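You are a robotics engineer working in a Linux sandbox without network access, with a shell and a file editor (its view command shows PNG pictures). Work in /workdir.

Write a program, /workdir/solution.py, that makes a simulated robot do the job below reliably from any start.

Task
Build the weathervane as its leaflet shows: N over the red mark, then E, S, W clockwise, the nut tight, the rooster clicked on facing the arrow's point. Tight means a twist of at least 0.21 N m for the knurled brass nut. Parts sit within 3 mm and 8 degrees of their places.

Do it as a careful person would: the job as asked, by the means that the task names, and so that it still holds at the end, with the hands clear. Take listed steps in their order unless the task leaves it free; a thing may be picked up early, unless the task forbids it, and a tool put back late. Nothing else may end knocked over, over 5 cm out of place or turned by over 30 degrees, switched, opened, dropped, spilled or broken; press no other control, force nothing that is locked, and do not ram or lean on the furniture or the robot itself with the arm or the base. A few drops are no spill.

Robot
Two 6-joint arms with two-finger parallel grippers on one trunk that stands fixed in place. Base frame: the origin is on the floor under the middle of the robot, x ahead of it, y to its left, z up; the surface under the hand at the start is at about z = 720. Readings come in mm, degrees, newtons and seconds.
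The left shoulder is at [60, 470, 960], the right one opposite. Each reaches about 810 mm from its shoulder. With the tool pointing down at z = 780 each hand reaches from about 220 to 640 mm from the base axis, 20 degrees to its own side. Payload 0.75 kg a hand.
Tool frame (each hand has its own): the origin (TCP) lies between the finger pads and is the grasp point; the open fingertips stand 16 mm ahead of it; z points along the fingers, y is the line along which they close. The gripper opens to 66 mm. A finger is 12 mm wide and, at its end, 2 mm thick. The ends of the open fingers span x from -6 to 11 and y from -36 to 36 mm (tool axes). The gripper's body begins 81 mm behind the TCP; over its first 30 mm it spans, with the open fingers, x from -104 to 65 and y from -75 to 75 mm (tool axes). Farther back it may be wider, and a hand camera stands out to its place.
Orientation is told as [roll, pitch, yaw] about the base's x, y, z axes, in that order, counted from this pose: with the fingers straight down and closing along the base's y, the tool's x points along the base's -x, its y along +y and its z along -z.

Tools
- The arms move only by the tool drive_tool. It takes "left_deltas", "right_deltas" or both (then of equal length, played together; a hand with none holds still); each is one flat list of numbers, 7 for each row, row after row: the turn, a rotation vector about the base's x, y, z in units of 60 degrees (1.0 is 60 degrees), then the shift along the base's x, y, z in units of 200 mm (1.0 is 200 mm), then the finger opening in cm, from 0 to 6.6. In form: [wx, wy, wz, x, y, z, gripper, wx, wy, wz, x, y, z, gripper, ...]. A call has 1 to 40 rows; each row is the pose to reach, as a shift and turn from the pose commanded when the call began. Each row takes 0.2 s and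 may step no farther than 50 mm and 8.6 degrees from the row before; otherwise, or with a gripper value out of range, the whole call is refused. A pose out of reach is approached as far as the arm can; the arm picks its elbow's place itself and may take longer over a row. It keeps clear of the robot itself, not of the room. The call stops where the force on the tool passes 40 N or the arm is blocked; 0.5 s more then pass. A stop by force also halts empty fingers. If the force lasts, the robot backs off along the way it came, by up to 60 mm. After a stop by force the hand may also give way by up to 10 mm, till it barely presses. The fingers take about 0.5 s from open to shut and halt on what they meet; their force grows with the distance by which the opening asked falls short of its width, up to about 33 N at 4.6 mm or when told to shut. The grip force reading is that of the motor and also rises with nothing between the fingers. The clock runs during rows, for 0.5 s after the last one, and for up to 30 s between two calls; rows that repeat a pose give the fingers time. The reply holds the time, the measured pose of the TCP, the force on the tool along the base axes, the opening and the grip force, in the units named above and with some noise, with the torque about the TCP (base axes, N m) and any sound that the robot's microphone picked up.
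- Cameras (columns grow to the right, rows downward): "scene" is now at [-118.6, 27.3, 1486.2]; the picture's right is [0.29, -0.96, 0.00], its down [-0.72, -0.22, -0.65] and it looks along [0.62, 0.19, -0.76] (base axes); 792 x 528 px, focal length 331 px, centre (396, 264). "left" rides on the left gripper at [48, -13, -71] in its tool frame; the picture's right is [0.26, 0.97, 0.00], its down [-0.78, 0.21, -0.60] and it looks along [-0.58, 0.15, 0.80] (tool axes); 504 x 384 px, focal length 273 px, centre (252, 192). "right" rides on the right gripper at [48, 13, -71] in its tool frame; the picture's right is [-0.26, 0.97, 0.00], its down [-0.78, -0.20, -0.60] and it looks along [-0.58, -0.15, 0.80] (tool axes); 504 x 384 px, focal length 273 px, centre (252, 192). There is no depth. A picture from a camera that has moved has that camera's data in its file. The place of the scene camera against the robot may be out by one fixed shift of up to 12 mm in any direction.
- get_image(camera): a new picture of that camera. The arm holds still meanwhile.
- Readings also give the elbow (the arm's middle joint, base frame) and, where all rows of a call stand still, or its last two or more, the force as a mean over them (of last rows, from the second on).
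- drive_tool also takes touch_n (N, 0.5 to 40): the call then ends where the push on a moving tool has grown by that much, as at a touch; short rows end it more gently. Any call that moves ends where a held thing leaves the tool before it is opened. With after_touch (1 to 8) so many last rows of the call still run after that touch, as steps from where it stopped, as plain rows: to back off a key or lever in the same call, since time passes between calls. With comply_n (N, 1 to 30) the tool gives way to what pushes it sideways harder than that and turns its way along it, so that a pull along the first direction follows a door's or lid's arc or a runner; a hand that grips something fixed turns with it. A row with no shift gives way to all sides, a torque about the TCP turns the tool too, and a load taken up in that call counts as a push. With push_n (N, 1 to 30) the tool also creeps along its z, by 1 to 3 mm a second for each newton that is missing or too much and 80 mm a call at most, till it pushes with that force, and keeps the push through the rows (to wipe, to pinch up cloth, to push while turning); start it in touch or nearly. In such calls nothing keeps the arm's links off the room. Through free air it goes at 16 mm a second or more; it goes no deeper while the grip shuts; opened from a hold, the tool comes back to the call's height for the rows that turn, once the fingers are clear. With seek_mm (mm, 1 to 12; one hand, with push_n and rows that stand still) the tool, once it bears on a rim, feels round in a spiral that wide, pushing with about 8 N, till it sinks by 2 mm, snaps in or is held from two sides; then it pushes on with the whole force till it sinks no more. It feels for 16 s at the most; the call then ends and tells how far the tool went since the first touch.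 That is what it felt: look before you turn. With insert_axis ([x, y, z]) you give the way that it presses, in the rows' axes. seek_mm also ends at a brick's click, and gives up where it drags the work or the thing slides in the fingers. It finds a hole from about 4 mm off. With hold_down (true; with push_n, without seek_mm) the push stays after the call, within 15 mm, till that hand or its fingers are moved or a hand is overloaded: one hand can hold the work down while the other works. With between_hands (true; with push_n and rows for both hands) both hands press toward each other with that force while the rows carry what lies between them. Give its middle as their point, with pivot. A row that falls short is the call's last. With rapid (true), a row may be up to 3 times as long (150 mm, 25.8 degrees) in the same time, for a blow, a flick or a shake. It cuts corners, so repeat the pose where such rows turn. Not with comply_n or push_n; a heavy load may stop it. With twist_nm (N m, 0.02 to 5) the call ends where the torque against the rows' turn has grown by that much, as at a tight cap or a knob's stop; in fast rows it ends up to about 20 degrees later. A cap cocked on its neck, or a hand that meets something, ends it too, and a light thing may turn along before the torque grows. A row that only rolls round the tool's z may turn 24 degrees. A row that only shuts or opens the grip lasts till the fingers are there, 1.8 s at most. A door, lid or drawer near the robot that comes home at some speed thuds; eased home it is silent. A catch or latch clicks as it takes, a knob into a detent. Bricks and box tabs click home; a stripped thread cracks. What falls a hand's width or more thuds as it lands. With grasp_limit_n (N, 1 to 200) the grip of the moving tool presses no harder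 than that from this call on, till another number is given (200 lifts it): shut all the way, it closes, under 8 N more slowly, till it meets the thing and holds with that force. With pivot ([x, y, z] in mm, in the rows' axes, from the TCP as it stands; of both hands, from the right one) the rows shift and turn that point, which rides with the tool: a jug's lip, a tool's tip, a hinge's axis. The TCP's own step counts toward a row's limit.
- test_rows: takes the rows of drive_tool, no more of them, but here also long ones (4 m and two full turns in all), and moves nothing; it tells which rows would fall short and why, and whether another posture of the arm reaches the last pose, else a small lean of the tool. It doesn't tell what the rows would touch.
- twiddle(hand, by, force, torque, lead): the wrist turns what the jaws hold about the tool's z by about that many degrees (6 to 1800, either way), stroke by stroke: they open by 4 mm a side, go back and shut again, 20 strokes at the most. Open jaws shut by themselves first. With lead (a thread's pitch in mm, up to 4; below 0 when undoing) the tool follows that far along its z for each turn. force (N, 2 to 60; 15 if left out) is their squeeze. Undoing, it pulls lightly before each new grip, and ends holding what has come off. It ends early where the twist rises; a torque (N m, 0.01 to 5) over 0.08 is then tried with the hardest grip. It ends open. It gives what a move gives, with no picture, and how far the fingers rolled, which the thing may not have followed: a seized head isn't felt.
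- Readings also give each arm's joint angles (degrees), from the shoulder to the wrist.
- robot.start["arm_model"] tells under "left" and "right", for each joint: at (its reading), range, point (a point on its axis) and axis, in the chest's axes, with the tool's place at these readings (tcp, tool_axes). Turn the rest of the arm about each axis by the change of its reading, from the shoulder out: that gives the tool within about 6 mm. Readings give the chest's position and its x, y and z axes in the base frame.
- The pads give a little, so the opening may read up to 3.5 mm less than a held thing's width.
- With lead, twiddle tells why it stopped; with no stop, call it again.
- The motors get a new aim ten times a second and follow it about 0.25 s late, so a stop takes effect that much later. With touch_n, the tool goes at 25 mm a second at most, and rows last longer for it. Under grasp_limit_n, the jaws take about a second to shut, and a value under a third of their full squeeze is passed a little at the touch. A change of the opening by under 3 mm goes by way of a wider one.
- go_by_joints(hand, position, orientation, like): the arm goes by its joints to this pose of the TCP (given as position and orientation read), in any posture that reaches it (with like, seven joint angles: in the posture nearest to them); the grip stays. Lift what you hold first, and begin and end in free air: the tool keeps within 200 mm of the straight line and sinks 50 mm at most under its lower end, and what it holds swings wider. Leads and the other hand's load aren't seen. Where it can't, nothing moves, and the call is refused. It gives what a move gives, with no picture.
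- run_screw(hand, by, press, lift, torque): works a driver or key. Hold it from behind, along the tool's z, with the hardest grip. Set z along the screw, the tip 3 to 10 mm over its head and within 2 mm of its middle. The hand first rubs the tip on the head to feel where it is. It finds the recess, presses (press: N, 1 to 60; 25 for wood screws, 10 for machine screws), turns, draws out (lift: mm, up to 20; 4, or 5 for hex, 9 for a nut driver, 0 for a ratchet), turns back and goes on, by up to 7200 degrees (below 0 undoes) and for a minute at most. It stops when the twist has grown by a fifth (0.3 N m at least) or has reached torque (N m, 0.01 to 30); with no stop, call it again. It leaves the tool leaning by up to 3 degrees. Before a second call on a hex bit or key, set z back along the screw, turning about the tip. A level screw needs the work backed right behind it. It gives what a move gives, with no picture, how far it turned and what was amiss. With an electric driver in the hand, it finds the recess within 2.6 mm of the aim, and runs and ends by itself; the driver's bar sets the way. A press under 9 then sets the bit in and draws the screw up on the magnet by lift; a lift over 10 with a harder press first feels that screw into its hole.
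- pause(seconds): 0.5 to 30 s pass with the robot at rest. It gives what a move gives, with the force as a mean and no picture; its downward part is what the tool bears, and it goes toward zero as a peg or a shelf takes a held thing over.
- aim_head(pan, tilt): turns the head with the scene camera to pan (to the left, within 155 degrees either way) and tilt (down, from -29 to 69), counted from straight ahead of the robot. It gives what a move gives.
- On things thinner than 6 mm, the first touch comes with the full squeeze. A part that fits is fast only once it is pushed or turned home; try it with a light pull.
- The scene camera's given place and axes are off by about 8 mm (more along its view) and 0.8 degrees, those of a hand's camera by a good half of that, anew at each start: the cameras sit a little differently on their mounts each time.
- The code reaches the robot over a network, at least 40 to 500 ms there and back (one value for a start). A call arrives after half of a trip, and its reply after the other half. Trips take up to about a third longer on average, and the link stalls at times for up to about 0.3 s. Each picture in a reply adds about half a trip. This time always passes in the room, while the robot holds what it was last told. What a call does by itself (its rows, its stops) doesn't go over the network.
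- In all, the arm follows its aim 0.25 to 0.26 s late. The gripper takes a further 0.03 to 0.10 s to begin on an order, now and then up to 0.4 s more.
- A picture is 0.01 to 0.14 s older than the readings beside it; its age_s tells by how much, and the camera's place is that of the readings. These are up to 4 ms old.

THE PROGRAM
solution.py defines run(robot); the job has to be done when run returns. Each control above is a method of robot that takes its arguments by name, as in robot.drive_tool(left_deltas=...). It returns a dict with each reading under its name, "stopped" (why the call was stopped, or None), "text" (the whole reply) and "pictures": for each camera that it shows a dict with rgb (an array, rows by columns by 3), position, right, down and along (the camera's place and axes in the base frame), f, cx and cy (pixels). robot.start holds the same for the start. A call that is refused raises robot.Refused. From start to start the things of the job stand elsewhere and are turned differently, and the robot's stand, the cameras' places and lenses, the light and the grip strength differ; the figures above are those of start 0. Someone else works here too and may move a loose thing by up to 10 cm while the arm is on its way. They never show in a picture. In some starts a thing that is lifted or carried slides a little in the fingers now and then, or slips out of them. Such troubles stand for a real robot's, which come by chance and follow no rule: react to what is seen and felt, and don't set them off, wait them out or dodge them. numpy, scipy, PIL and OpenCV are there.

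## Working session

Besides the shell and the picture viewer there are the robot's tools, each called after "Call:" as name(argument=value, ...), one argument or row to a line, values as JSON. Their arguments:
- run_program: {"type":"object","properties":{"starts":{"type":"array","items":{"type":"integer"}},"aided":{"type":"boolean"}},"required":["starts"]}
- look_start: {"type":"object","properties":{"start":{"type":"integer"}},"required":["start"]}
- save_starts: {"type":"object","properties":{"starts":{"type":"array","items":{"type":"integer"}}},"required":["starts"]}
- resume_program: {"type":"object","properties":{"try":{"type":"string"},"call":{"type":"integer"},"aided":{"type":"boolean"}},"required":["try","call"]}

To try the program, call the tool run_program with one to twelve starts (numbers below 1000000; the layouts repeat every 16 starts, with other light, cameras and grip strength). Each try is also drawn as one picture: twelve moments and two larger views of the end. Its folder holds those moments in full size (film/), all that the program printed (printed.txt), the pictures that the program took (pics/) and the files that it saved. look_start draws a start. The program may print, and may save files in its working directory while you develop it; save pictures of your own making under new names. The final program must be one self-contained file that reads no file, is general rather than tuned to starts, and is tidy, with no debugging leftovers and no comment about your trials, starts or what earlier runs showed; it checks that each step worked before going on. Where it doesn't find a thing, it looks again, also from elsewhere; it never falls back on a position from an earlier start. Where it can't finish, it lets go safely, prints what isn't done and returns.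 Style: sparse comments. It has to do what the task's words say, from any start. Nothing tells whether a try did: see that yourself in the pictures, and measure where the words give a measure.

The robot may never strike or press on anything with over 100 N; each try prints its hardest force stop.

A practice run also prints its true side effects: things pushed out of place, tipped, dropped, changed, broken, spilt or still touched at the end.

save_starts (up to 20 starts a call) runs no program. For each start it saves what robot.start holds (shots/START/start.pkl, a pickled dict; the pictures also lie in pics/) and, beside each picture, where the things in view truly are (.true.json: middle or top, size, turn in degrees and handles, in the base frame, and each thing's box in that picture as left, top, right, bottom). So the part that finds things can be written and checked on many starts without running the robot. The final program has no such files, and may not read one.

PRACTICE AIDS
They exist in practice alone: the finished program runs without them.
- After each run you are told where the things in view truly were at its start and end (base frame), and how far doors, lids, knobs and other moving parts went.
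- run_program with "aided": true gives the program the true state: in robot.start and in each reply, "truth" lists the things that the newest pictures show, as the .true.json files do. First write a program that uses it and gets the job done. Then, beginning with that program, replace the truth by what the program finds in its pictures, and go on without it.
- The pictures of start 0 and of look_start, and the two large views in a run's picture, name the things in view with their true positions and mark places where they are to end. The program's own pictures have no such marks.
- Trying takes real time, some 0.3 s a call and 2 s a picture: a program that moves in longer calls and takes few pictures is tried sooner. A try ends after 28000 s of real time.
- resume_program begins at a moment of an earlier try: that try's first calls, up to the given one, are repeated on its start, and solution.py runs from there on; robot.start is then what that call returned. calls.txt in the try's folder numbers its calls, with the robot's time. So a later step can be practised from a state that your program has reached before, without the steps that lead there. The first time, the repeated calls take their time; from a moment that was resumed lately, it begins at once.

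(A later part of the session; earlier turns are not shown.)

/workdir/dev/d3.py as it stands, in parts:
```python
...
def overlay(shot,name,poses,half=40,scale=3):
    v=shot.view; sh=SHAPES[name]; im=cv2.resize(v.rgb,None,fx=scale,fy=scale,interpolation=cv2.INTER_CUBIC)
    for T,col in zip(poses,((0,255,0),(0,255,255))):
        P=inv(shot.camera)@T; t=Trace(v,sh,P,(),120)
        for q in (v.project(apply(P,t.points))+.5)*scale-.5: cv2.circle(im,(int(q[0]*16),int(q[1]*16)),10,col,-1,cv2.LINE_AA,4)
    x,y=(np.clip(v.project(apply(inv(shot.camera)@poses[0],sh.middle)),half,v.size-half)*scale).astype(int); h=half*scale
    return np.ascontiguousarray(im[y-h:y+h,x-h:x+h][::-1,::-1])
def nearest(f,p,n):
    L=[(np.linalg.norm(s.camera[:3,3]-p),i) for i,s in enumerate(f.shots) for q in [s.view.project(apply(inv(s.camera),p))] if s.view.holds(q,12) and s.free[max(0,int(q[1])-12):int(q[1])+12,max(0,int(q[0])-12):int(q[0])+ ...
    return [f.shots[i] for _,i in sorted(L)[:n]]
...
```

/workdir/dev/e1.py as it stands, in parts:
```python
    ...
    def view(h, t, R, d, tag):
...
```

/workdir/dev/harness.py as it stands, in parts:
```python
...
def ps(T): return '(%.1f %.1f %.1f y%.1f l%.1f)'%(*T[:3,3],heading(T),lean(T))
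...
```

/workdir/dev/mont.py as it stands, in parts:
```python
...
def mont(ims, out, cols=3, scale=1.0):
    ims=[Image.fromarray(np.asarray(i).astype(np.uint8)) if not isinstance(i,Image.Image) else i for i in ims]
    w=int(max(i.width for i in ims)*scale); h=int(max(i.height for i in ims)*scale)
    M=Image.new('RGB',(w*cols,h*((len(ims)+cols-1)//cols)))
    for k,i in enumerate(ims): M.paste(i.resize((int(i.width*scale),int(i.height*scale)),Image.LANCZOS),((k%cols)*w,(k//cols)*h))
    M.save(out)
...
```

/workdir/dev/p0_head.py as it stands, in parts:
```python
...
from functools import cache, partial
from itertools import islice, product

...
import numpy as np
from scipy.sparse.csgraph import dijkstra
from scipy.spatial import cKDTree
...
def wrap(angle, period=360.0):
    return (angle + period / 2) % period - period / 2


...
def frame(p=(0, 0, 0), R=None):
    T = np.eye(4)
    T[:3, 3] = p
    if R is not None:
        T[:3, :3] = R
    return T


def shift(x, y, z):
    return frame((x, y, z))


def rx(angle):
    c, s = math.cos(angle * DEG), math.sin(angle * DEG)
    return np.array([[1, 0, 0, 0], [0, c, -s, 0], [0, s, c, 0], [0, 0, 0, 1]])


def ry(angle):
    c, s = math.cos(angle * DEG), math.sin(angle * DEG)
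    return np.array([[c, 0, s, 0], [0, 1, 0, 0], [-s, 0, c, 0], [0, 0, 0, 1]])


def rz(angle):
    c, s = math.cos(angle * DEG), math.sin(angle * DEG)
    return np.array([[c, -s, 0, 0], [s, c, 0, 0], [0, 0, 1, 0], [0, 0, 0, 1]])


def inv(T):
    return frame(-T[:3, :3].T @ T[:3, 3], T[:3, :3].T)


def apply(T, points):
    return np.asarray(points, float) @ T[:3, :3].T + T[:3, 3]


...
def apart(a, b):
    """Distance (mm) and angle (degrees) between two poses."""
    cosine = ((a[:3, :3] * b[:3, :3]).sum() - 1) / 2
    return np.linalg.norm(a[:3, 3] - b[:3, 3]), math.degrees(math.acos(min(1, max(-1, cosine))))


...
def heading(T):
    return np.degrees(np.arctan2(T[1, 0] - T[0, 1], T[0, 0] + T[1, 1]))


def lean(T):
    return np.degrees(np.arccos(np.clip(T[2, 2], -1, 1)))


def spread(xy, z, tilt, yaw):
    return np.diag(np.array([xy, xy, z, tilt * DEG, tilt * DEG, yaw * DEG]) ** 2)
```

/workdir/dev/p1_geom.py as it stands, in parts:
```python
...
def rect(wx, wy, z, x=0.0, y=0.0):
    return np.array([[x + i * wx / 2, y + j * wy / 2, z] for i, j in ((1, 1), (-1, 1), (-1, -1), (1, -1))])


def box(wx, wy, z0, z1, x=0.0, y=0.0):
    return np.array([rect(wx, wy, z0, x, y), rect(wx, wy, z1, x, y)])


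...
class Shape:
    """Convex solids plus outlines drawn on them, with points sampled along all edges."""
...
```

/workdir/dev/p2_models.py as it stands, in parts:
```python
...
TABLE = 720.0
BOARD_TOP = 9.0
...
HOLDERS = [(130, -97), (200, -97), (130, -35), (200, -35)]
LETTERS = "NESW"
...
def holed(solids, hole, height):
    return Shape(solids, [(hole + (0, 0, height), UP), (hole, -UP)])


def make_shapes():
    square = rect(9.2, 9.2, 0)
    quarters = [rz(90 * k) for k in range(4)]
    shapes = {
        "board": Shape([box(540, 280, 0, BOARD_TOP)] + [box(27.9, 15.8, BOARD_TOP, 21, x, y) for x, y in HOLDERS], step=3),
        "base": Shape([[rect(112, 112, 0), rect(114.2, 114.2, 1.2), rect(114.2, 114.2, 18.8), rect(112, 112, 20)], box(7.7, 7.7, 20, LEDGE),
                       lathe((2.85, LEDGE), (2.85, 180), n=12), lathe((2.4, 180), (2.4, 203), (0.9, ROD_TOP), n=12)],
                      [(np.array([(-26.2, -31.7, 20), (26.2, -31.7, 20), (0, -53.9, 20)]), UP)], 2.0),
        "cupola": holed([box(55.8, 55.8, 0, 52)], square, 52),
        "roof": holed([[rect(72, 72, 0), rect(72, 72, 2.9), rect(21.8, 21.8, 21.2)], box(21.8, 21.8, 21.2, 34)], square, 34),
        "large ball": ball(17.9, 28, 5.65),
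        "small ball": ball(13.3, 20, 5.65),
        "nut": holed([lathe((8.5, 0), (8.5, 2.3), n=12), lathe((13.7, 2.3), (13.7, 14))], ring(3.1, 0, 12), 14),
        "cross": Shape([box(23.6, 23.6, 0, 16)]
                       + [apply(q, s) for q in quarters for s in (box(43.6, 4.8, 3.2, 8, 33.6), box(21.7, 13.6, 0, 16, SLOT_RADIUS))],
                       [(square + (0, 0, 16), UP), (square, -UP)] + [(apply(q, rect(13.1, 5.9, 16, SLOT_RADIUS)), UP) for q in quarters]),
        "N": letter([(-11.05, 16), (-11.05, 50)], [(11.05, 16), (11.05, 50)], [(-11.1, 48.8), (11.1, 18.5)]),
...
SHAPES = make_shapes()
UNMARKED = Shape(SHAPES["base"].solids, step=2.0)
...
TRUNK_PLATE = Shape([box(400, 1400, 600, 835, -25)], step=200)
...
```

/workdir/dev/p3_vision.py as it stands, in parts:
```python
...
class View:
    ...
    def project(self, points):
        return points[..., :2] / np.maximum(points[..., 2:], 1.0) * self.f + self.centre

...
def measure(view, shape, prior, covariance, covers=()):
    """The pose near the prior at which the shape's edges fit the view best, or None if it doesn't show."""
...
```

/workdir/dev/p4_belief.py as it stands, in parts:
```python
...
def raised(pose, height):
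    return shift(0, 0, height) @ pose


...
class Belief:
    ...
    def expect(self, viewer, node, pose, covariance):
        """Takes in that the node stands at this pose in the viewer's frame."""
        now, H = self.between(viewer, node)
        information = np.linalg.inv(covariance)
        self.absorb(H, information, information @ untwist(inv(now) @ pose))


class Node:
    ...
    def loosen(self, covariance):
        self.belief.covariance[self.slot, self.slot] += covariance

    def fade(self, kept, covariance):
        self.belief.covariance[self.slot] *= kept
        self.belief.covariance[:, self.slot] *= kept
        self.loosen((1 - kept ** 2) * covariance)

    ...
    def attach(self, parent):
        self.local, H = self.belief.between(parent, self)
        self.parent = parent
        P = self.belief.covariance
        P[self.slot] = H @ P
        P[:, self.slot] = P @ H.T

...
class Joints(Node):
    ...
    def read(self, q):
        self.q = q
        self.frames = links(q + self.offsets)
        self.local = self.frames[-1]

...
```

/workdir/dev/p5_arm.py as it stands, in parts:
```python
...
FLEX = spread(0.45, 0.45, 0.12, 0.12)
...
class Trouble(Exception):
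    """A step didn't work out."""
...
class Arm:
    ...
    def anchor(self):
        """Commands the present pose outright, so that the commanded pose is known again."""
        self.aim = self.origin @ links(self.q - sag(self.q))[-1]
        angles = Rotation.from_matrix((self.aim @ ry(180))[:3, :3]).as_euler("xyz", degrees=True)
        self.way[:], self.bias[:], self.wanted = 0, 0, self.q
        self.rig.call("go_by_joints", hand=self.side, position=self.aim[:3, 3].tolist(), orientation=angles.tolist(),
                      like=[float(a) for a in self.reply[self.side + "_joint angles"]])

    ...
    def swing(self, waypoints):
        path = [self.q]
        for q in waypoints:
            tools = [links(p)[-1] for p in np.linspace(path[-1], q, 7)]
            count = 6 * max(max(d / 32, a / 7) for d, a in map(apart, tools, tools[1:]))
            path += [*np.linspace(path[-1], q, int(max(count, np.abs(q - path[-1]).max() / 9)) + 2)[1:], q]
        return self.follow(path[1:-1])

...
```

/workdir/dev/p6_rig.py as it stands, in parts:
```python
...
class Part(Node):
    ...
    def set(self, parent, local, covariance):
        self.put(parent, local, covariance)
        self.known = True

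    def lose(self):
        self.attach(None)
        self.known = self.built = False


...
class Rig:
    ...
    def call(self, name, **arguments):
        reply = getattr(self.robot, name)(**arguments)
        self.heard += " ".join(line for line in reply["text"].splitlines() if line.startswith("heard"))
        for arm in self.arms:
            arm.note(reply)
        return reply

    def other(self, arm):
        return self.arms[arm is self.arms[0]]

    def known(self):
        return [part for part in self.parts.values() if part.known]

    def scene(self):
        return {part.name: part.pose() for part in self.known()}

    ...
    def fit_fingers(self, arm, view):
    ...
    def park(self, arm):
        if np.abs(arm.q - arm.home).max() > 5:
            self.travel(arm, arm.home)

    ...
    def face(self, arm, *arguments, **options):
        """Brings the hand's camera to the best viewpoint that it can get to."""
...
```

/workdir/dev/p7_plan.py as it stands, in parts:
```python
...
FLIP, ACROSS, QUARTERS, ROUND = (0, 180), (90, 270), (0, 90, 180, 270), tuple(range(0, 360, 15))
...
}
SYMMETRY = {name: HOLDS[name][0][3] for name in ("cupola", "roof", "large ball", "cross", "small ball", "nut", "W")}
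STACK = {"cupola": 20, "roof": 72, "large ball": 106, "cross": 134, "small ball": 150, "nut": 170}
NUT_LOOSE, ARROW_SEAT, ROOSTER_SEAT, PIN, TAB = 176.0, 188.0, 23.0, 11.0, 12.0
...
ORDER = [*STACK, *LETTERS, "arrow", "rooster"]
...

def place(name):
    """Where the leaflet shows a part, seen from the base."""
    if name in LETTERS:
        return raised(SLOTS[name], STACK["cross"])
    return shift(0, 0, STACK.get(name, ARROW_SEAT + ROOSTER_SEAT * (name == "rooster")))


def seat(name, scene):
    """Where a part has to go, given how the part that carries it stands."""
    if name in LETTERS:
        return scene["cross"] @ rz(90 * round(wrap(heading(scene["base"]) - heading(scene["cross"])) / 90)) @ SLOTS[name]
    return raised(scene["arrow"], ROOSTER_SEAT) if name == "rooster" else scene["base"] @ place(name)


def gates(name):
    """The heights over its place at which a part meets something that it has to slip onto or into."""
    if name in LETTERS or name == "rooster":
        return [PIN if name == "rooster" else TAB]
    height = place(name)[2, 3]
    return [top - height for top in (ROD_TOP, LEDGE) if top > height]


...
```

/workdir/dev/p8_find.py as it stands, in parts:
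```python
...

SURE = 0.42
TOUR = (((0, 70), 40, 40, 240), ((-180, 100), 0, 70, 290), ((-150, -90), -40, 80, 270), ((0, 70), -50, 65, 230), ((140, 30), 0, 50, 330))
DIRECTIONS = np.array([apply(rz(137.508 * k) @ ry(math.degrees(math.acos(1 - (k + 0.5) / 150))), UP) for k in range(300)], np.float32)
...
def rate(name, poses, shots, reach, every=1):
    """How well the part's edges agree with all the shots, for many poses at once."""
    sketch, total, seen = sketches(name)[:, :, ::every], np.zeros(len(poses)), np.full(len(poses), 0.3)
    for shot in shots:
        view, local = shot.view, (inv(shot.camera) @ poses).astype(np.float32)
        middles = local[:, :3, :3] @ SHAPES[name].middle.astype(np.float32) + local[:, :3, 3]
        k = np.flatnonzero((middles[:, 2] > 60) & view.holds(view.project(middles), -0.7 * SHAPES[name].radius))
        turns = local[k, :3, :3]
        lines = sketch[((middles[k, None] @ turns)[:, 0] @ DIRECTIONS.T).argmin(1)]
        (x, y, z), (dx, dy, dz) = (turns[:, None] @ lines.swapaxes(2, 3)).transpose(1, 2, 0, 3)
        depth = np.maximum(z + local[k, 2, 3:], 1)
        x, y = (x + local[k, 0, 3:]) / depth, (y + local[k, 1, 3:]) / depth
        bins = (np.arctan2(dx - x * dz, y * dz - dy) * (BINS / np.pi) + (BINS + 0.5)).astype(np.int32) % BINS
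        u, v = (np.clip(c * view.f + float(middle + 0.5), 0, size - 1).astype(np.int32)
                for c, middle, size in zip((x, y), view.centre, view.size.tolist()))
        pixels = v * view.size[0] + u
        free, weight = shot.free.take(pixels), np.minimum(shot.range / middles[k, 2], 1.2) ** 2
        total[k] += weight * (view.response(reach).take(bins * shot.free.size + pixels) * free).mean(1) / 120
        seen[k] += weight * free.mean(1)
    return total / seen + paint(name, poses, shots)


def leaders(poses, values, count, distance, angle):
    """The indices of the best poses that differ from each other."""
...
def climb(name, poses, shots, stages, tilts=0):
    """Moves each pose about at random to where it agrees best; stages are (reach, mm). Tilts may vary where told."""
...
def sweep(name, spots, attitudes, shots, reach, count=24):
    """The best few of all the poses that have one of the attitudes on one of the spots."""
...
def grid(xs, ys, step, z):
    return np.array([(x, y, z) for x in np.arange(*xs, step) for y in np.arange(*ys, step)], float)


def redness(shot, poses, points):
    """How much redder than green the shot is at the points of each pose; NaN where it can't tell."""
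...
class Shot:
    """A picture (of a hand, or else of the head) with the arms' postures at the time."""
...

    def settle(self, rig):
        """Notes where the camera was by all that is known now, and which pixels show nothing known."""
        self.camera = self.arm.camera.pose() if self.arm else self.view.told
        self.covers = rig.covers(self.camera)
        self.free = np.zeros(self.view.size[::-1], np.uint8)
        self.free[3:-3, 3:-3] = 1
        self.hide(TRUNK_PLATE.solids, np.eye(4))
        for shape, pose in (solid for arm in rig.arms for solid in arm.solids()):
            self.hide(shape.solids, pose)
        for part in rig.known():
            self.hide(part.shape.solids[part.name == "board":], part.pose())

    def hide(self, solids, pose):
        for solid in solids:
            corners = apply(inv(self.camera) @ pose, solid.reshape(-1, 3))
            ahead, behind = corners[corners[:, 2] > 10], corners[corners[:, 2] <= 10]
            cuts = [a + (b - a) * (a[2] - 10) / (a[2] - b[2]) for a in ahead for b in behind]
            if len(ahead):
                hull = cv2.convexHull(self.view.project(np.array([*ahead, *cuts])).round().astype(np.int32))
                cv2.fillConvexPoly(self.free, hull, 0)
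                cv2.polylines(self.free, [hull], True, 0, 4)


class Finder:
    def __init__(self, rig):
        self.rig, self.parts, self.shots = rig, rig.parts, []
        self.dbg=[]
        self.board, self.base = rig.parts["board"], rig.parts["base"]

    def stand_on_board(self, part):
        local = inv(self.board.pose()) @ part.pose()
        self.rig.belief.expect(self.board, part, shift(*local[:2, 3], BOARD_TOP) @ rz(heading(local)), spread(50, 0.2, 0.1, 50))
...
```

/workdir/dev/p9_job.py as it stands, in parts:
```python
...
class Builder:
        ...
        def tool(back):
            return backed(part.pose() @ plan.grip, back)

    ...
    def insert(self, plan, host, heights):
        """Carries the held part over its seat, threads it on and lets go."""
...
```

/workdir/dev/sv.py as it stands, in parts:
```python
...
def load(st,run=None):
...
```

View /workdir/pics/a.png

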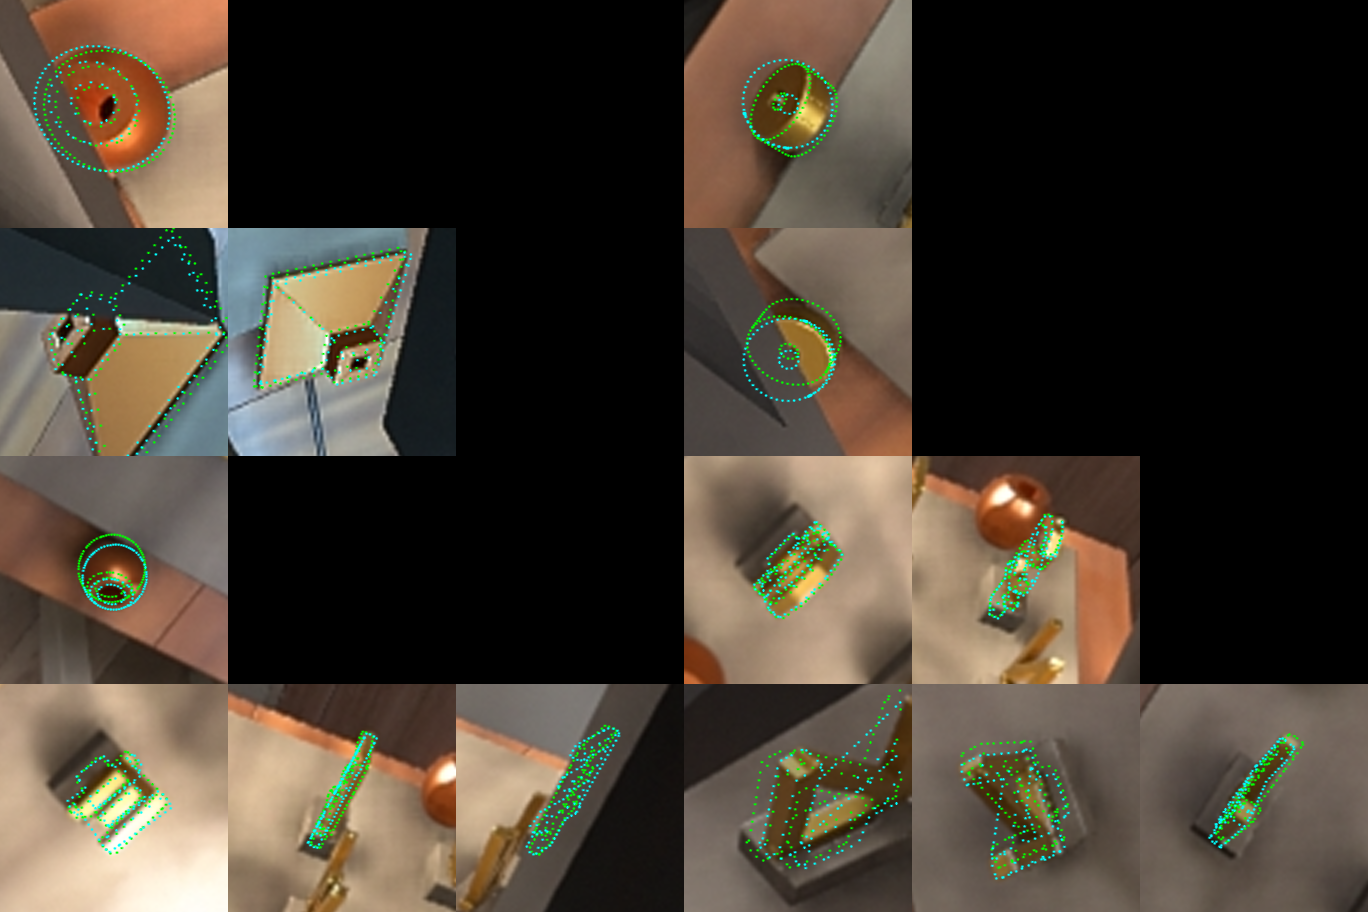

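```bash
cd /workdir && grep -n -E 'stroke|!!' runs/018_start9/trace.txt | cut -c1-260 | tail -12; python3 - <<'E'
import pickle,numpy as np
L=pickle.load(open('/workdir/runs/018_start9/log.pkl','rb'))
for i,(n,kw,r) in enumerate(L):
    if 'twist_nm' in kw and r['stopped']:
        print(i,len(kw[[k for k in kw if 'deltas' in k][0]])//7,r['text'][:420])
        for j in range(i-2,i+4): print(j,L[j][0],L[j][2].get('t'),[L[j][2].get(s+'_moment') for s in('left','right')],[L[j][2].get(s+'_joint angles',[0])[-1] for s in('left','right')])
E
tail -30 runs/018_start9/printed.txt | cut -c1-200 | head -12
```

```text
81:[344 594s 852r]  stroke 280 [-26.7  32.4  69.3  -0.6  78.  134.6] 25.1 [-0.04, 0.3, 0.06] False T(0 0 175 y87 l0) base true [511.0, 241.0, 831.0] yaw -91.0 tilt 0 z [729.0, 934.0]
82:[356 621s 889r]  stroke 280 [-26.7  32.   70.5  -0.6  76.9 134.7] 25.8 [-0.05, -0.08, 0.02] False T(0 0 174 y167 l0) base true [511.0, 241.0, 831.0] yaw -90.0 tilt 0 z [729.0, 934.0]
83:[366 647s 928r]  stroke 280 [-26.4  31.9  70.9  -1.3  76.4 135. ] 26.6 [0.25, 0.33, 0.03] False T(0 0 173 y-112 l0) base true [511.0, 242.0, 831.0] yaw -90.0 tilt 0 z [729.0, 934.0]
84:[378 674s 969r]  stroke 280 [-26.7  32.3  71.3  -0.7  75.9 134.6] 25.2 [-0.36, -0.33, 0.11] False T(0 0 173 y-31 l0) base true [511.0, 242.0, 831.0] yaw -91.0 tilt 0 z [729.0, 934.0]
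85:[390 701s 1012r]  stroke 280 [-26.5  31.8  71.2  -0.9  75.7 134.8] 24.9 [0.03, 0.09, 0.04] False T(1 0 172 y46 l0) base true [511.0, 242.0, 831.0] yaw -91.0 tilt 0 z [729.0, 934.0]
86:[402 728s 1064r]  stroke 280 [-26.7  32.1  72.3  -0.9  74.4 134.9] 24.0 [-0.24, -0.42, 0.08] False T(0 0 171 y128 l0) base true [511.0, 242.0, 831.0] yaw -91.0 tilt 0 z [729.0, 934.0]
87:[413 755s 1106r]  stroke 280 [-26.5  31.7  72.2  -1.1  74.8 134.7] 26.3 [-0.12, -0.29, 0.08] False T(0 0 170 y-150 l0) base true [511.0, 242.0, 831.0] yaw -91.0 tilt 0 z [729.0, 934.0]
88:[424 784s 1152r] !! drive_tool ['stopped in row 39 (left hand): the torque grew by the amount asked; the commanded pose is now the measured one']
89:[425 784s 1154r]  stroke 262 [-26.5  32.2  72.7  -1.2  73.7 116.5] 24.7 [0.11, -0.02, 0.02] True T(0 0 170 y-51 l0) base true [511.0, 242.0, 831.0] yaw -91.0 tilt 0 z [729.0, 934.0]
98:[465 840s 1230r] !! drive_tool ['the left tool went since the first touch: [0.3, -0.2, -10.7]', 'stopped in row 2 (left hand): it sank and bears again, or is held from two sides; the commanded pose is now th']
112:[517 909s 1328r] !! drive_tool ['the left tool went since the first touch: [-0.3, 2.7, -11.9]', 'stopped in row 2 (left hand): it sank and bears again, or is held from two sides; the commanded pose is now th']
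160:[717 1152s 1733r] !! drive_tool ['the left tool went since the first touch: [-1.5, 0.9, -15.8]', 'stopped in row 2 (left hand): it sank and bears again, or is held from two sides; the commanded pose is now th']
424 40 t: 783.7
left_position: [510.2, 241.3, 905.1]
left_orientation: [1.7, -0.4, -142.8]
left_force: [-2.1, 1.1, -0.9]
left_moment: [-0.02, -0.3, -0.16]
left_opening: 24.7
left_grip_force: 32.8
left_joint angles: [26.5, 32.2, 0.0, 72.7, 1.2, 73.7, -116.6]
left_elbow: [248.9, 375.4, 1180.5]
right_position: [345.4, 217.0, 984.2]
right_orientation: [59.1, 0.9, -15.1]
right_force: [0.2, -0.9, -0.4]
right_moment: [0.01, -0.03,
422 drive_tool 771.8 [[-0.28, -0.32, 0.02], [0.02, 0.02, 0.01]] [145.3, 70.5]
423 drive_tool 773.0 [[-0.07, 0.08, 0.06], [-0.03, 0.01, 0.01]] [145.2, 70.5]
424 drive_tool 783.7 [[-0.02, -0.3, -0.16], [0.01, -0.03, -0.01]] [-116.6, 70.5]
425 go_by_joints 784.5 [[0.11, -0.02, 0.02], [-0.02, 0.01, -0.01]] [-116.5, 70.5]
426 drive_tool 785.5 [[-0.03, -0.3, 0.02], [-0.01, -0.03, -0.04]] [-116.5, 70.5]
427 drive_tool 787.0 [[0.21, 0.36, -0.02], [-0.04, -0.02, 0.02]] [-116.5, 70.5]
[80 191s 279r] shoved L.bas:67 (511.0 241.3 728.4 y-90.2 l0.2) goal (510.9 240.1 728.4 y-89.7 l0.0) base true [510.0, 242.0, 831.0] yaw -90.0 tilt 0 z [729.0, 934.0]
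[110 247s 356r] mounted cupola [0.4 0.9 0.4] T(0 0 20 y-1 l0)
[159 314s 458r] mounted roof [ 0.8 -0.9  1. ] T(0 -1 72 y0 l0)
[191 371s 530r] mounted large ball [1.4 1.  0.8] T(1 0 106 y2 l0)
[243 440s 623r] mounted cross [0.8 0.8 0.9] T(0 0 134 y1 l0)
[286 501s 710r] mounted small ball [0.8 1.7 1.5] T(0 0 150 y3 l0)
[332 559s 802r] mounted nut [0.5 4.3 0.4] T(0 0 176 y0 l0)
[472 846s 1241r] mounted N [0.5 0.2 2.2] T(-1 -65 138 y88 l0)
[525 917s 1343r] mounted W [1.  1.7 0.4] T(66 0 138 y-1 l0)
[558 966s 1408r] mounted S [0.8 0.  1.1] T(1 67 138 y89 l0)
[607 1027s 1512r] mounted E [0.4 0.3 0.8] T(-66 1 138 y0 l0)
Trouble: the arrow doesn't go on
```

```bash
cd /workdir/dev && python3 - <<'E'
s=open('p8_find.py').read()
a=s.index('class Finder:')
s=s[:a]+'''def attitudes(name, tumbled):
    """The ways a part may stand, or else lie, each resting on the plane z = 0."""
    shape, turns = SHAPES[name], SYMMETRY.get(name)
    sides = [rx(50), rx(90), rx(180)] if turns is ROUND else [rx(90), rx(-90), ry(90), ry(-90), rx(180)]
    poses = []
    for side in sides if tumbled else [np.eye(4)]:
        side = raised(side, -apply(side, shape.corners)[:, 2].min())
        period = 360 if not turns or abs(side[2, 2]) < 0.9 else turns[1]
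        poses += [rz(yaw) @ side for yaw in np.arange(0, period, max(5, min(30, 700 / shape.radius)) if turns is ROUND else min(15, 700 / shape.radius))]
    return poses


class Finder:
    def __init__(self, rig):
        self.rig, self.parts, self.shots = rig, rig.parts, []
        self.board, self.base = rig.parts["board"], rig.parts["base"]
        self.head, self.closer = None, cycle(CLOSE_UPS)

    def stand_on_board(self, part):
        local = inv(self.board.pose()) @ part.pose()
        self.rig.belief.expect(self.board, part, shift(*local[:2, 3], BOARD_TOP) @ rz(heading(local)), spread(50, 0.2, 0.1, 50))

    def visit(self, arm, target, bearing, dip, distance):
        """Takes a picture of a point from a direction that is counted from the arm's own."""
        x, y, _ = target - arm.origin[:3, 3]
        wanted = apply(rz(math.degrees(math.atan2(y, x)) + bearing * arm.sign) @ ry(dip), (1, 0, 0))
        self.rig.park(self.rig.other(arm))
        if self.rig.face(arm, target[None], (distance, distance + 50, distance + 100), lambda sights: 12 * (1 - sights @ wanted), but=[self.base]):
            self.shots.append(Shot(self.rig, arm))

    def nearer_arm(self, point):
        return min(self.rig.arms, key=lambda arm: np.linalg.norm(point - arm.origin[:3, 3]))

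    def inspect(self, point, distance=210):
        for _ in range(2):
            self.visit(self.nearer_arm(point), point, *next(self.closer), distance)

    def tour(self):
        for arm in self.rig.arms:
            for (x, y), *direction in TOUR:
                self.visit(arm, apply(self.board.pose(), (x * arm.sign, y, 30)), *direction)

    def fill_gaps(self):
        """Looks at the places that fewer than two shots show."""
        spots = self.spots(step=30, margin=-25) + (0, 0, 10)
        spots = spots[spots[:, 0] > TRUNK_PLATE.high[0] + 50]
        near = np.linalg.norm(spots[:, None] - spots, axis=2) < 100
        tries = np.zeros(len(spots))
        for _ in range(5):
            seen = np.sum([shot.shows(spots) for shot in self.shots], 0)
            gaps = near @ (np.maximum(2 - seen, 0) * (tries < 2))
            if gaps.max() > 7:
                spot = spots[gaps.argmax()]
                self.visit(self.nearer_arm(spot), spot, *next(self.closer), 290)
                tries += near[gaps.argmax()]

    def replay(self, shots):
        """Yields the shots, each time with the arms set as they stood then."""
        now = [(arm.q, arm.opening) for arm in self.rig.arms]
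        for shot in [*shots, None]:
            for arm, (q, opening) in zip(self.rig.arms, shot.postures if shot else now):
                arm.joints.read(q)
                arm.tool.fade(0.0, FLEX)
                arm.tool.local, arm.opening = np.eye(4), opening
            if shot:
                yield shot

    def refresh(self):
        for shot in self.replay(self.shots):
            shot.settle(self.rig)

    def refine(self, part, least=SURE):
        for shot in self.replay(self.shots):
            self.rig.fit(shot.arm.camera, shot.view, part, least, share=0.3)

    def spot_base(self):
        """The head's picture and the base's pose in it, turning the head if need be."""
        spots = grid((250, 700), (-300, 400), 7, TABLE + BOARD_TOP)
        for arm in self.rig.arms:
            self.rig.park(arm)
        for pan, tilt in ((None, None), (0, 52), (25, 55), (-20, 55)):
            if tilt:
                self.rig.call("aim_head", pan=pan, tilt=tilt)
            shots = [Shot(self.rig)]
            shots[0].settle(self.rig, False)
            poses = sweep("base", spots, [rz(yaw) for yaw in range(0, 90, 7)], shots, 2)
            poses, values = climb("base", poses, shots, ((2, 5), (2, 3), (1, 2), (1, 1.5)))
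            if values.max() > 0.5:
                return shots[0], poses[values.argmax()]
        raise Trouble("the base is nowhere to be seen")

    def find_board(self, shots, middle, reach, yaws):
        """Finds the board, which lies under the base with its long side toward the robot."""
        base = self.base.pose()
        spots = grid((-reach, reach), (-reach, reach), min(9, reach / 8), base[2, 3] - BOARD_TOP) + (*middle[:2], 0)
        poses = sweep("board", spots, [rz(yaw) for yaw in yaws], shots, 4, 40)
        poses, values = climb("board", poses, shots, ((4, 5), (4, 3), (2, 2), (2, 1)))
        self.board.set(self.base, inv(base) @ poses[values.argmax()], spread(3, 0.3, 0.2, 0.8))
        self.board.attach(None)

    def calibrate(self, shots):
        """Learns the errors of arms and cameras from the fingers and the base, surest fits first."""
        rig, left = self.rig, list(shots)
        for shot in self.replay(left):
            rig.fit_fingers(shot.arm, shot.view)
        for least, share in ((0.7, 0.7), (0.66, 0.6), (0.62, 0.5), (0.56, 0.3)):
            for shot in self.replay(left):
                fit = rig.fit(shot.arm.camera, shot.view, self.base, least, UNMARKED, share)
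                if fit and fit.score > least:
                    left.remove(shot)
        return [shot for shot in shots if shot not in left]

    def find_mark(self):
        """Turns the base's model by quarters so that its mark lies where the shots show red."""
        poses = np.array([self.base.pose() @ rz(turn) for turn in QUARTERS])
        red = np.array([redness(shot, poses, rect(14, 5, 20, 0, -39)).mean(1) for shot in self.shots])
        red = np.nansum(red - red.mean(1, keepdims=True), 0)
        self.base.set(self.board, inv(self.board.pose()) @ poses[red.argmax()], spread(1, 0.2, 0.1, 0.5))
        self.base.attach(None)

    def overhang(self, points):
        """How far points lie outside the board's edge."""
        return (np.abs(apply(inv(self.board.pose()), points)[..., :2]) - (270, 140)).max(-1)

    def spots(self, step=6, margin=0):
        """Points on the board and on the table around it."""
        spots = apply(self.board.pose(), grid((-330 - margin, 345 + margin), (-190 - margin, 280 + margin), step, 0))
        spots[:, 2] += np.interp(self.overhang(spots), (0, 18), (BOARD_TOP, 0))
        return spots

    def judge(self, part, pose, shots=None):
        """The share of the part's edges that the shots show if it stands about so, and their length."""
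        found = length = 0.0
        for shot in shots or self.shots:
            covers = [cover for cover in shot.covers if cover[0] is not part.shape]
            fit = measure(shot.view, part.shape, inv(shot.camera) @ pose, spread(0.8, 0.8, 1, 1.5), covers)
            if fit:
                found, length = found + fit.score * fit.trace.length, length + fit.trace.length
        return found / (length + 120), length

    def perches(self, name):
        """Poses in which a part stands in a holder, or on its seat or on the way down to it."""
        poses = [self.board.pose() @ shift(x, y, BOARD_TOP) @ rz(turn) for x, y in HOLDERS for turn in FLIP] * (name in LETTERS)
        if name in ORDER and all(self.parts[other].built for other in needs(name)):
            turns = range(0, 360, 6) if name in ("arrow", "rooster") else (0,) if SYMMETRY.get(name) is ROUND else range(0, 360, 15)
            goal = seat(name, self.rig.scene())
            poses += [raised(goal, height) @ rz(turn) for height in np.arange(0, gates(name)[0] + 2, 3) for turn in turns]
        return np.array(poses)

    def candidates(self, part, spots, tumbled):
        """The likeliest poses of a part with their scores, best first."""
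        name, shots, perches = part.name, self.shots, self.perches(part.name)
        poses = sweep(name, spots, attitudes(name, tumbled), shots, 4, 20)
        tilts = tumbled | (np.abs(self.overhang(poses[:, :3, 3])) < part.shape.radius)
        if len(perches):
            poses = np.r_[poses, perches[leaders(perches, rate(name, perches, shots, 2, 2), 4, 5, 20)]]
            tilts = np.r_[tilts, [0.4] * 4]
        poses, values = climb(name, poses, shots, ((4, 4), (4, 3), (2, 3), (2, 2)), tilts)
        picks = leaders(poses, values, 7, 8, 40 if SYMMETRY.get(name) is ROUND else 15)
        poses, _ = climb(name, poses[picks], shots, ((2, 3), (2, 2), (2, 1.4), (2, 1), (1, 0.7)), np.maximum(tilts[picks], 0.15))
        return sorted(((self.judge(part, pose)[0], pose) for pose in poses), key=lambda found: -found[0])

    def accept(self, part, pose):
        """Takes a find for true; what stands about level on the board or the table stands exactly so."""
        x, y, z = (inv(self.board.pose()) @ pose)[:3, 3]
        over = self.overhang(pose[:3, 3])
        level = BOARD_TOP * (over < 0)
        part.set(None, pose, spread(2, 2, 3, 3))
        if lean(pose) < 6 and abs(z - level) < 4 and not -4 < over < part.shape.radius:
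            local = shift(x, y, level) @ rz(heading(pose) - heading(self.board.pose()))
            part.set(self.board, local, spread(2, 0.4, 0.4, 3))
            part.attach(None)
        self.refine(part)
        self.refresh()

    def find(self, part):
        """Searches the shots for a part, and takes close-ups of doubtful finds."""
        spots, inspected = self.spots(), []
        for k in range(7):
            found = self.candidates(part, spots, False)
            if found[0][0] < CLEAR:
                found = sorted(found + self.candidates(part, spots, True), key=lambda found: 0.04 * (lean(found[1]) > 30) - found[0])
            middles = [apply(pose, part.shape.middle) for _, pose in found]
            fresh = [middle for middle in middles if all(np.linalg.norm(middle - other) > 30 for other in inspected)]
            score, pose = found[0]
            plain = lean(pose) < 6 and abs(self.overhang(pose[:3, 3])) > part.shape.radius
            looked = not fresh or fresh[0] is not middles[0]
            if score > (0.52 if looked else CLEAR if plain else 1):
                return self.accept(part, pose)
            inspected.append(fresh[0] if fresh and k % 3 != 2 else middles[0])
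            self.inspect(inspected[-1])
        raise Trouble("the %s is nowhere to be seen" % part.name)

    def read_letters(self, names, shots):
        """Assigns letters to the holders as the shots show them; they are likelier to face the robot."""
        poses = np.array([self.board.pose() @ shift(x, y, BOARD_TOP) @ rz(turn) for x, y in HOLDERS for turn in FLIP])
        scores = np.array([[self.judge(self.parts[name], pose, shots)[0] for pose in poses] for name in names]).reshape(-1, 4, 2) + (0.02, 0)
        for i, k in zip(*linear_sum_assignment(-scores.max(2))):
            if scores[i, k].max() > 0.36:
                self.parts[names[i]].set(self.board, shift(*HOLDERS[k], BOARD_TOP) @ rz(FLIP[scores[i, k].argmax()]), spread(0.8, 0.3, 1.5, 2))
                self.parts[names[i]].attach(None)
        self.refresh()

    def find_letters(self, names):
        """Reads the letters in the holders from the front."""
        middle, count = apply(self.board.pose(), (*np.mean(HOLDERS, 0), 42)), len(self.shots)
        arm = self.nearer_arm(middle)
        x, y, _ = middle - arm.origin[:3, 3]
        front = wrap(heading(self.board.pose()) + 90 - math.degrees(math.atan2(y, x))) * arm.sign
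        for aside, turn in ((-35, 15), (35, -15), (0, 0)):
            self.visit(arm, middle + aside * self.board.pose()[:3, 0], front + turn, 40, 180)
        for name in names:
            self.parts[name].known = False
        self.refresh()
        self.read_letters(names, self.shots[count:])
        for name in names:
            if self.parts[name].known:
                self.refine(self.parts[name])

    def find_missing(self):
        missing = [name for name in SEARCH if not self.parts[name].known]
        letters = [name for name in LETTERS if not self.parts[name].known]
        if letters:
            self.read_letters(letters, self.shots)
        for name in missing:
            self.find(self.parts[name])
        if letters:
            self.rig.searching = not all(self.parts[name].known for name in letters)
            self.find_letters(letters)
        for name in letters:
            if not self.parts[name].known:
                self.rig.searching = True
                self.find(self.parts[name])
        self.rig.searching, self.shots = False, []

    def find_block(self):
        """A block behind the board, if it is there, has to be kept clear of."""
        spots = self.spots()
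        score, pose = self.candidates(self.parts["block"], spots[self.overhang(spots) > 30], False)[0]
        if score > 0.5:
            self.accept(self.parts["block"], pose)

    def survey(self):
        """Finds everything for the first time, and calibrates the arms on the way."""
        rig = self.rig
        for arm in rig.arms:
            arm.anchor()
            arm.swing([arm.home])
        overview, first = self.spot_base()
        self.base.set(None, first, spread(12, 0.3, 0.2, 3))
        overview.settle(rig)
        self.find_board([overview], first[:3, 3], 220, np.arange(-165, -14, 2.5))
        rig.searching = True
        for arm in rig.arms:
            self.visit(arm, apply(first, (0, 0, 20)), 0, 55, 300)
        shots, self.board.known = self.calibrate(self.shots), False
        self.refresh()
        overview.camera = self.base.pose() @ inv(first) @ overview.camera
        self.find_board([overview, *shots], self.base.pose()[:3, 3], 220, np.arange(-165, -14, 2.5))
        self.tour()
        self.calibrate([shot for shot in self.shots if shot not in shots])
        board, self.board.known, self.base.known = self.board.pose(), False, False
        self.refresh()
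        self.find_board(self.shots, board[:3, 3], 40, heading(board) + np.arange(-3, 3.1, 1))
        self.find_mark()
        self.refine(self.board)
        self.refine(self.base)
        self.head = self.base.pose() @ inv(first @ rz(90 * round(wrap(heading(self.base.pose()) - heading(first)) / 90)))
        self.refresh()
        self.fill_gaps()
        self.find_block()
        self.find_missing()

    def follow_base(self):
        """Checks by the head's picture whether the base has been moved."""
        pose, before = self.head @ self.spot_base()[1], self.base.pose()
        pose = pose @ rz(90 * round(wrap(heading(before) - heading(pose)) / 90))
        distance, angle = apart(pose, before)
        if distance > 15 or angle > 8:
            self.base.set(None, frame((*pose[:2, 3], before[2, 3]), before[:3, :3]) @ rz(heading(pose) - heading(before)), spread(8, 0.3, 0.2, 4))
        else:
            self.base.loosen(spread(5, 0, 0, 3))

    def take_stock(self):
        """Looks over everything anew; parts that aren't where they were are searched for."""
        self.rig.searching, self.shots = True, []
        self.follow_base()
        self.tour()
        self.calibrate(self.shots)
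        self.refresh()
        self.fill_gaps()
        for part in [self.parts[name] for name in ORDER]:
            if part.known and not (part.built and part.name in STACK):
                score, length = self.judge(part, part.pose())
                if score < 0.46 * length / (length + 120):
                    part.lose()
        self.refresh()
        self.find_missing()
'''
s=s.replace('''    def settle(self, rig):''','''    def settle(self, rig, parts=True):''')
s=s.replace("        for part in rig.known():\n            self.hide(","        for part in rig.known() * parts:\n            self.hide(")
s=s.replace('''    def hide(self, solids, pose):''','''    def shows(self, points):
        """Which of the points lie near enough and clear of the hands."""
        local = apply(inv(self.camera), points)
        u, v = np.clip(self.view.project(local).round(), 0, self.view.size - 1).astype(int).T
        return (local[:, 2] > 60) & (np.linalg.norm(local, axis=1) < 480) & (self.open[v, u] > 0)

    def hide(self, solids, pose):''')
s=s.replace('''        for part in rig.known() * parts''','''        self.open = cv2.erode(self.free, np.ones((21, 21), np.uint8))
        for part in rig.known() * parts''')
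s=s.replace("np.full(len(poses), 0.3)","np.full(len(poses), 0.45)")
s=s.replace("SURE = 0.42\n","SURE, CLEAR = 0.42, 0.6\nSEARCH = (\"cross\", \"cupola\", \"roof\", \"rooster\", \"arrow\", \"large ball\", \"small ball\", \"nut\")\nCLOSE_UPS = ((-35, 60), (35, 55), (0, 80), (-10, 45), (60, 70), (-60, 70))\n")
s=s.replace("TOUR = (((0, 70), 40, 40, 240), ((-180, 100), 0, 70, 290), ((-150, -90), -40, 80, 270), ((0, 70), -50, 65, 230), ((140, 30), 0, 50, 330))",
 "TOUR = (((0, 70), 40, 40, 240), ((-180, 100), 0, 70, 290), ((-170, -90), -40, 80, 290), ((0, 70), -50, 65, 230), ((140, 30), 0, 50, 330))")
open('p8_find.py','w').write(s)

s=open('p0_head.py').read()
s=s.replace("from itertools import islice, product","from itertools import cycle, islice, product").replace("from scipy.sparse","from scipy.optimize import linear_sum_assignment\nfrom scipy.sparse")
open('p0_head.py','w').write(s)
s=open('p2_models.py').read()
s=s.replace('''        "cupola": holed(''','''        "block": Shape([box(80, 64, 0, 42)]),
        "cupola": holed(''')
open('p2_models.py','w').write(s)
s=open('p7_plan.py').read()
s=s.replace('''"nut", "W")}
''','''"nut", "W")} | {"block": FLIP}
''')
s=s.replace('''def place(name):''','''def needs(name):
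    """The parts that have to be on before this one."""
    return list(STACK) if name in LETTERS else ORDER[:ORDER.index(name)]


def place(name):''')
open('p7_plan.py','w').write(s)
E
cat > /tmp/v.py <<'E'
import sys; sys.path.insert(0,'/workdir/dev')
from d2 import *
from d3 import overlay,nearest
ims=[]
for st in (1,7,9):
    rig,f,T,sc=load(st); f.base.set(None,T['base'],spread(6,.3,.2,1)); f.board.set(f.base,inv(T['base'])@T['board'],spread(.5,.3,.2,.3)); f.board.attach(None); f.calibrate(f.shots); f.refine(f.board); f.refresh()
    sp=f.spots(); C=f.candidates(rig.parts['block'],sp[f.overhang(sp)>30],False); print(st,[(round(s,2),ps(inv(f.board.pose())@p)) for s,p in C[:3]])
    ims+=[overlay(s,'block',[C[0][1]],70,2) for s in nearest(f,C[0][1][:3,3]+(0,0,20),3)]
mont(ims,'/workdir/pics/a.png',5,1)
E
python3 /tmp/v.py
```

```text
1 [(np.float64(0.6), '(-112.7 222.2 -0.0 y-179.7 l0.2)'), (np.float64(0.46), '(38.6 182.4 -0.4 y178.8 l4.3)'), (np.float64(0.43), '(119.5 192.6 -4.8 y-90.7 l19.5)')]
7 [(np.float64(0.63), '(-115.5 220.6 0.1 y-179.5 l0.3)'), (np.float64(0.5), '(69.2 180.6 1.1 y-178.8 l5.1)'), (np.float64(0.49), '(-109.6 228.3 0.1 y90.9 l0.2)')]
9 [(np.float64(0.59), '(-115.7 221.2 -0.0 y-179.3 l0.1)'), (np.float64(0.48), '(107.2 181.4 -2.7 y179.5 l3.9)'), (np.float64(0.46), '(114.7 188.6 -1.2 y-90.6 l2.7)')]
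```

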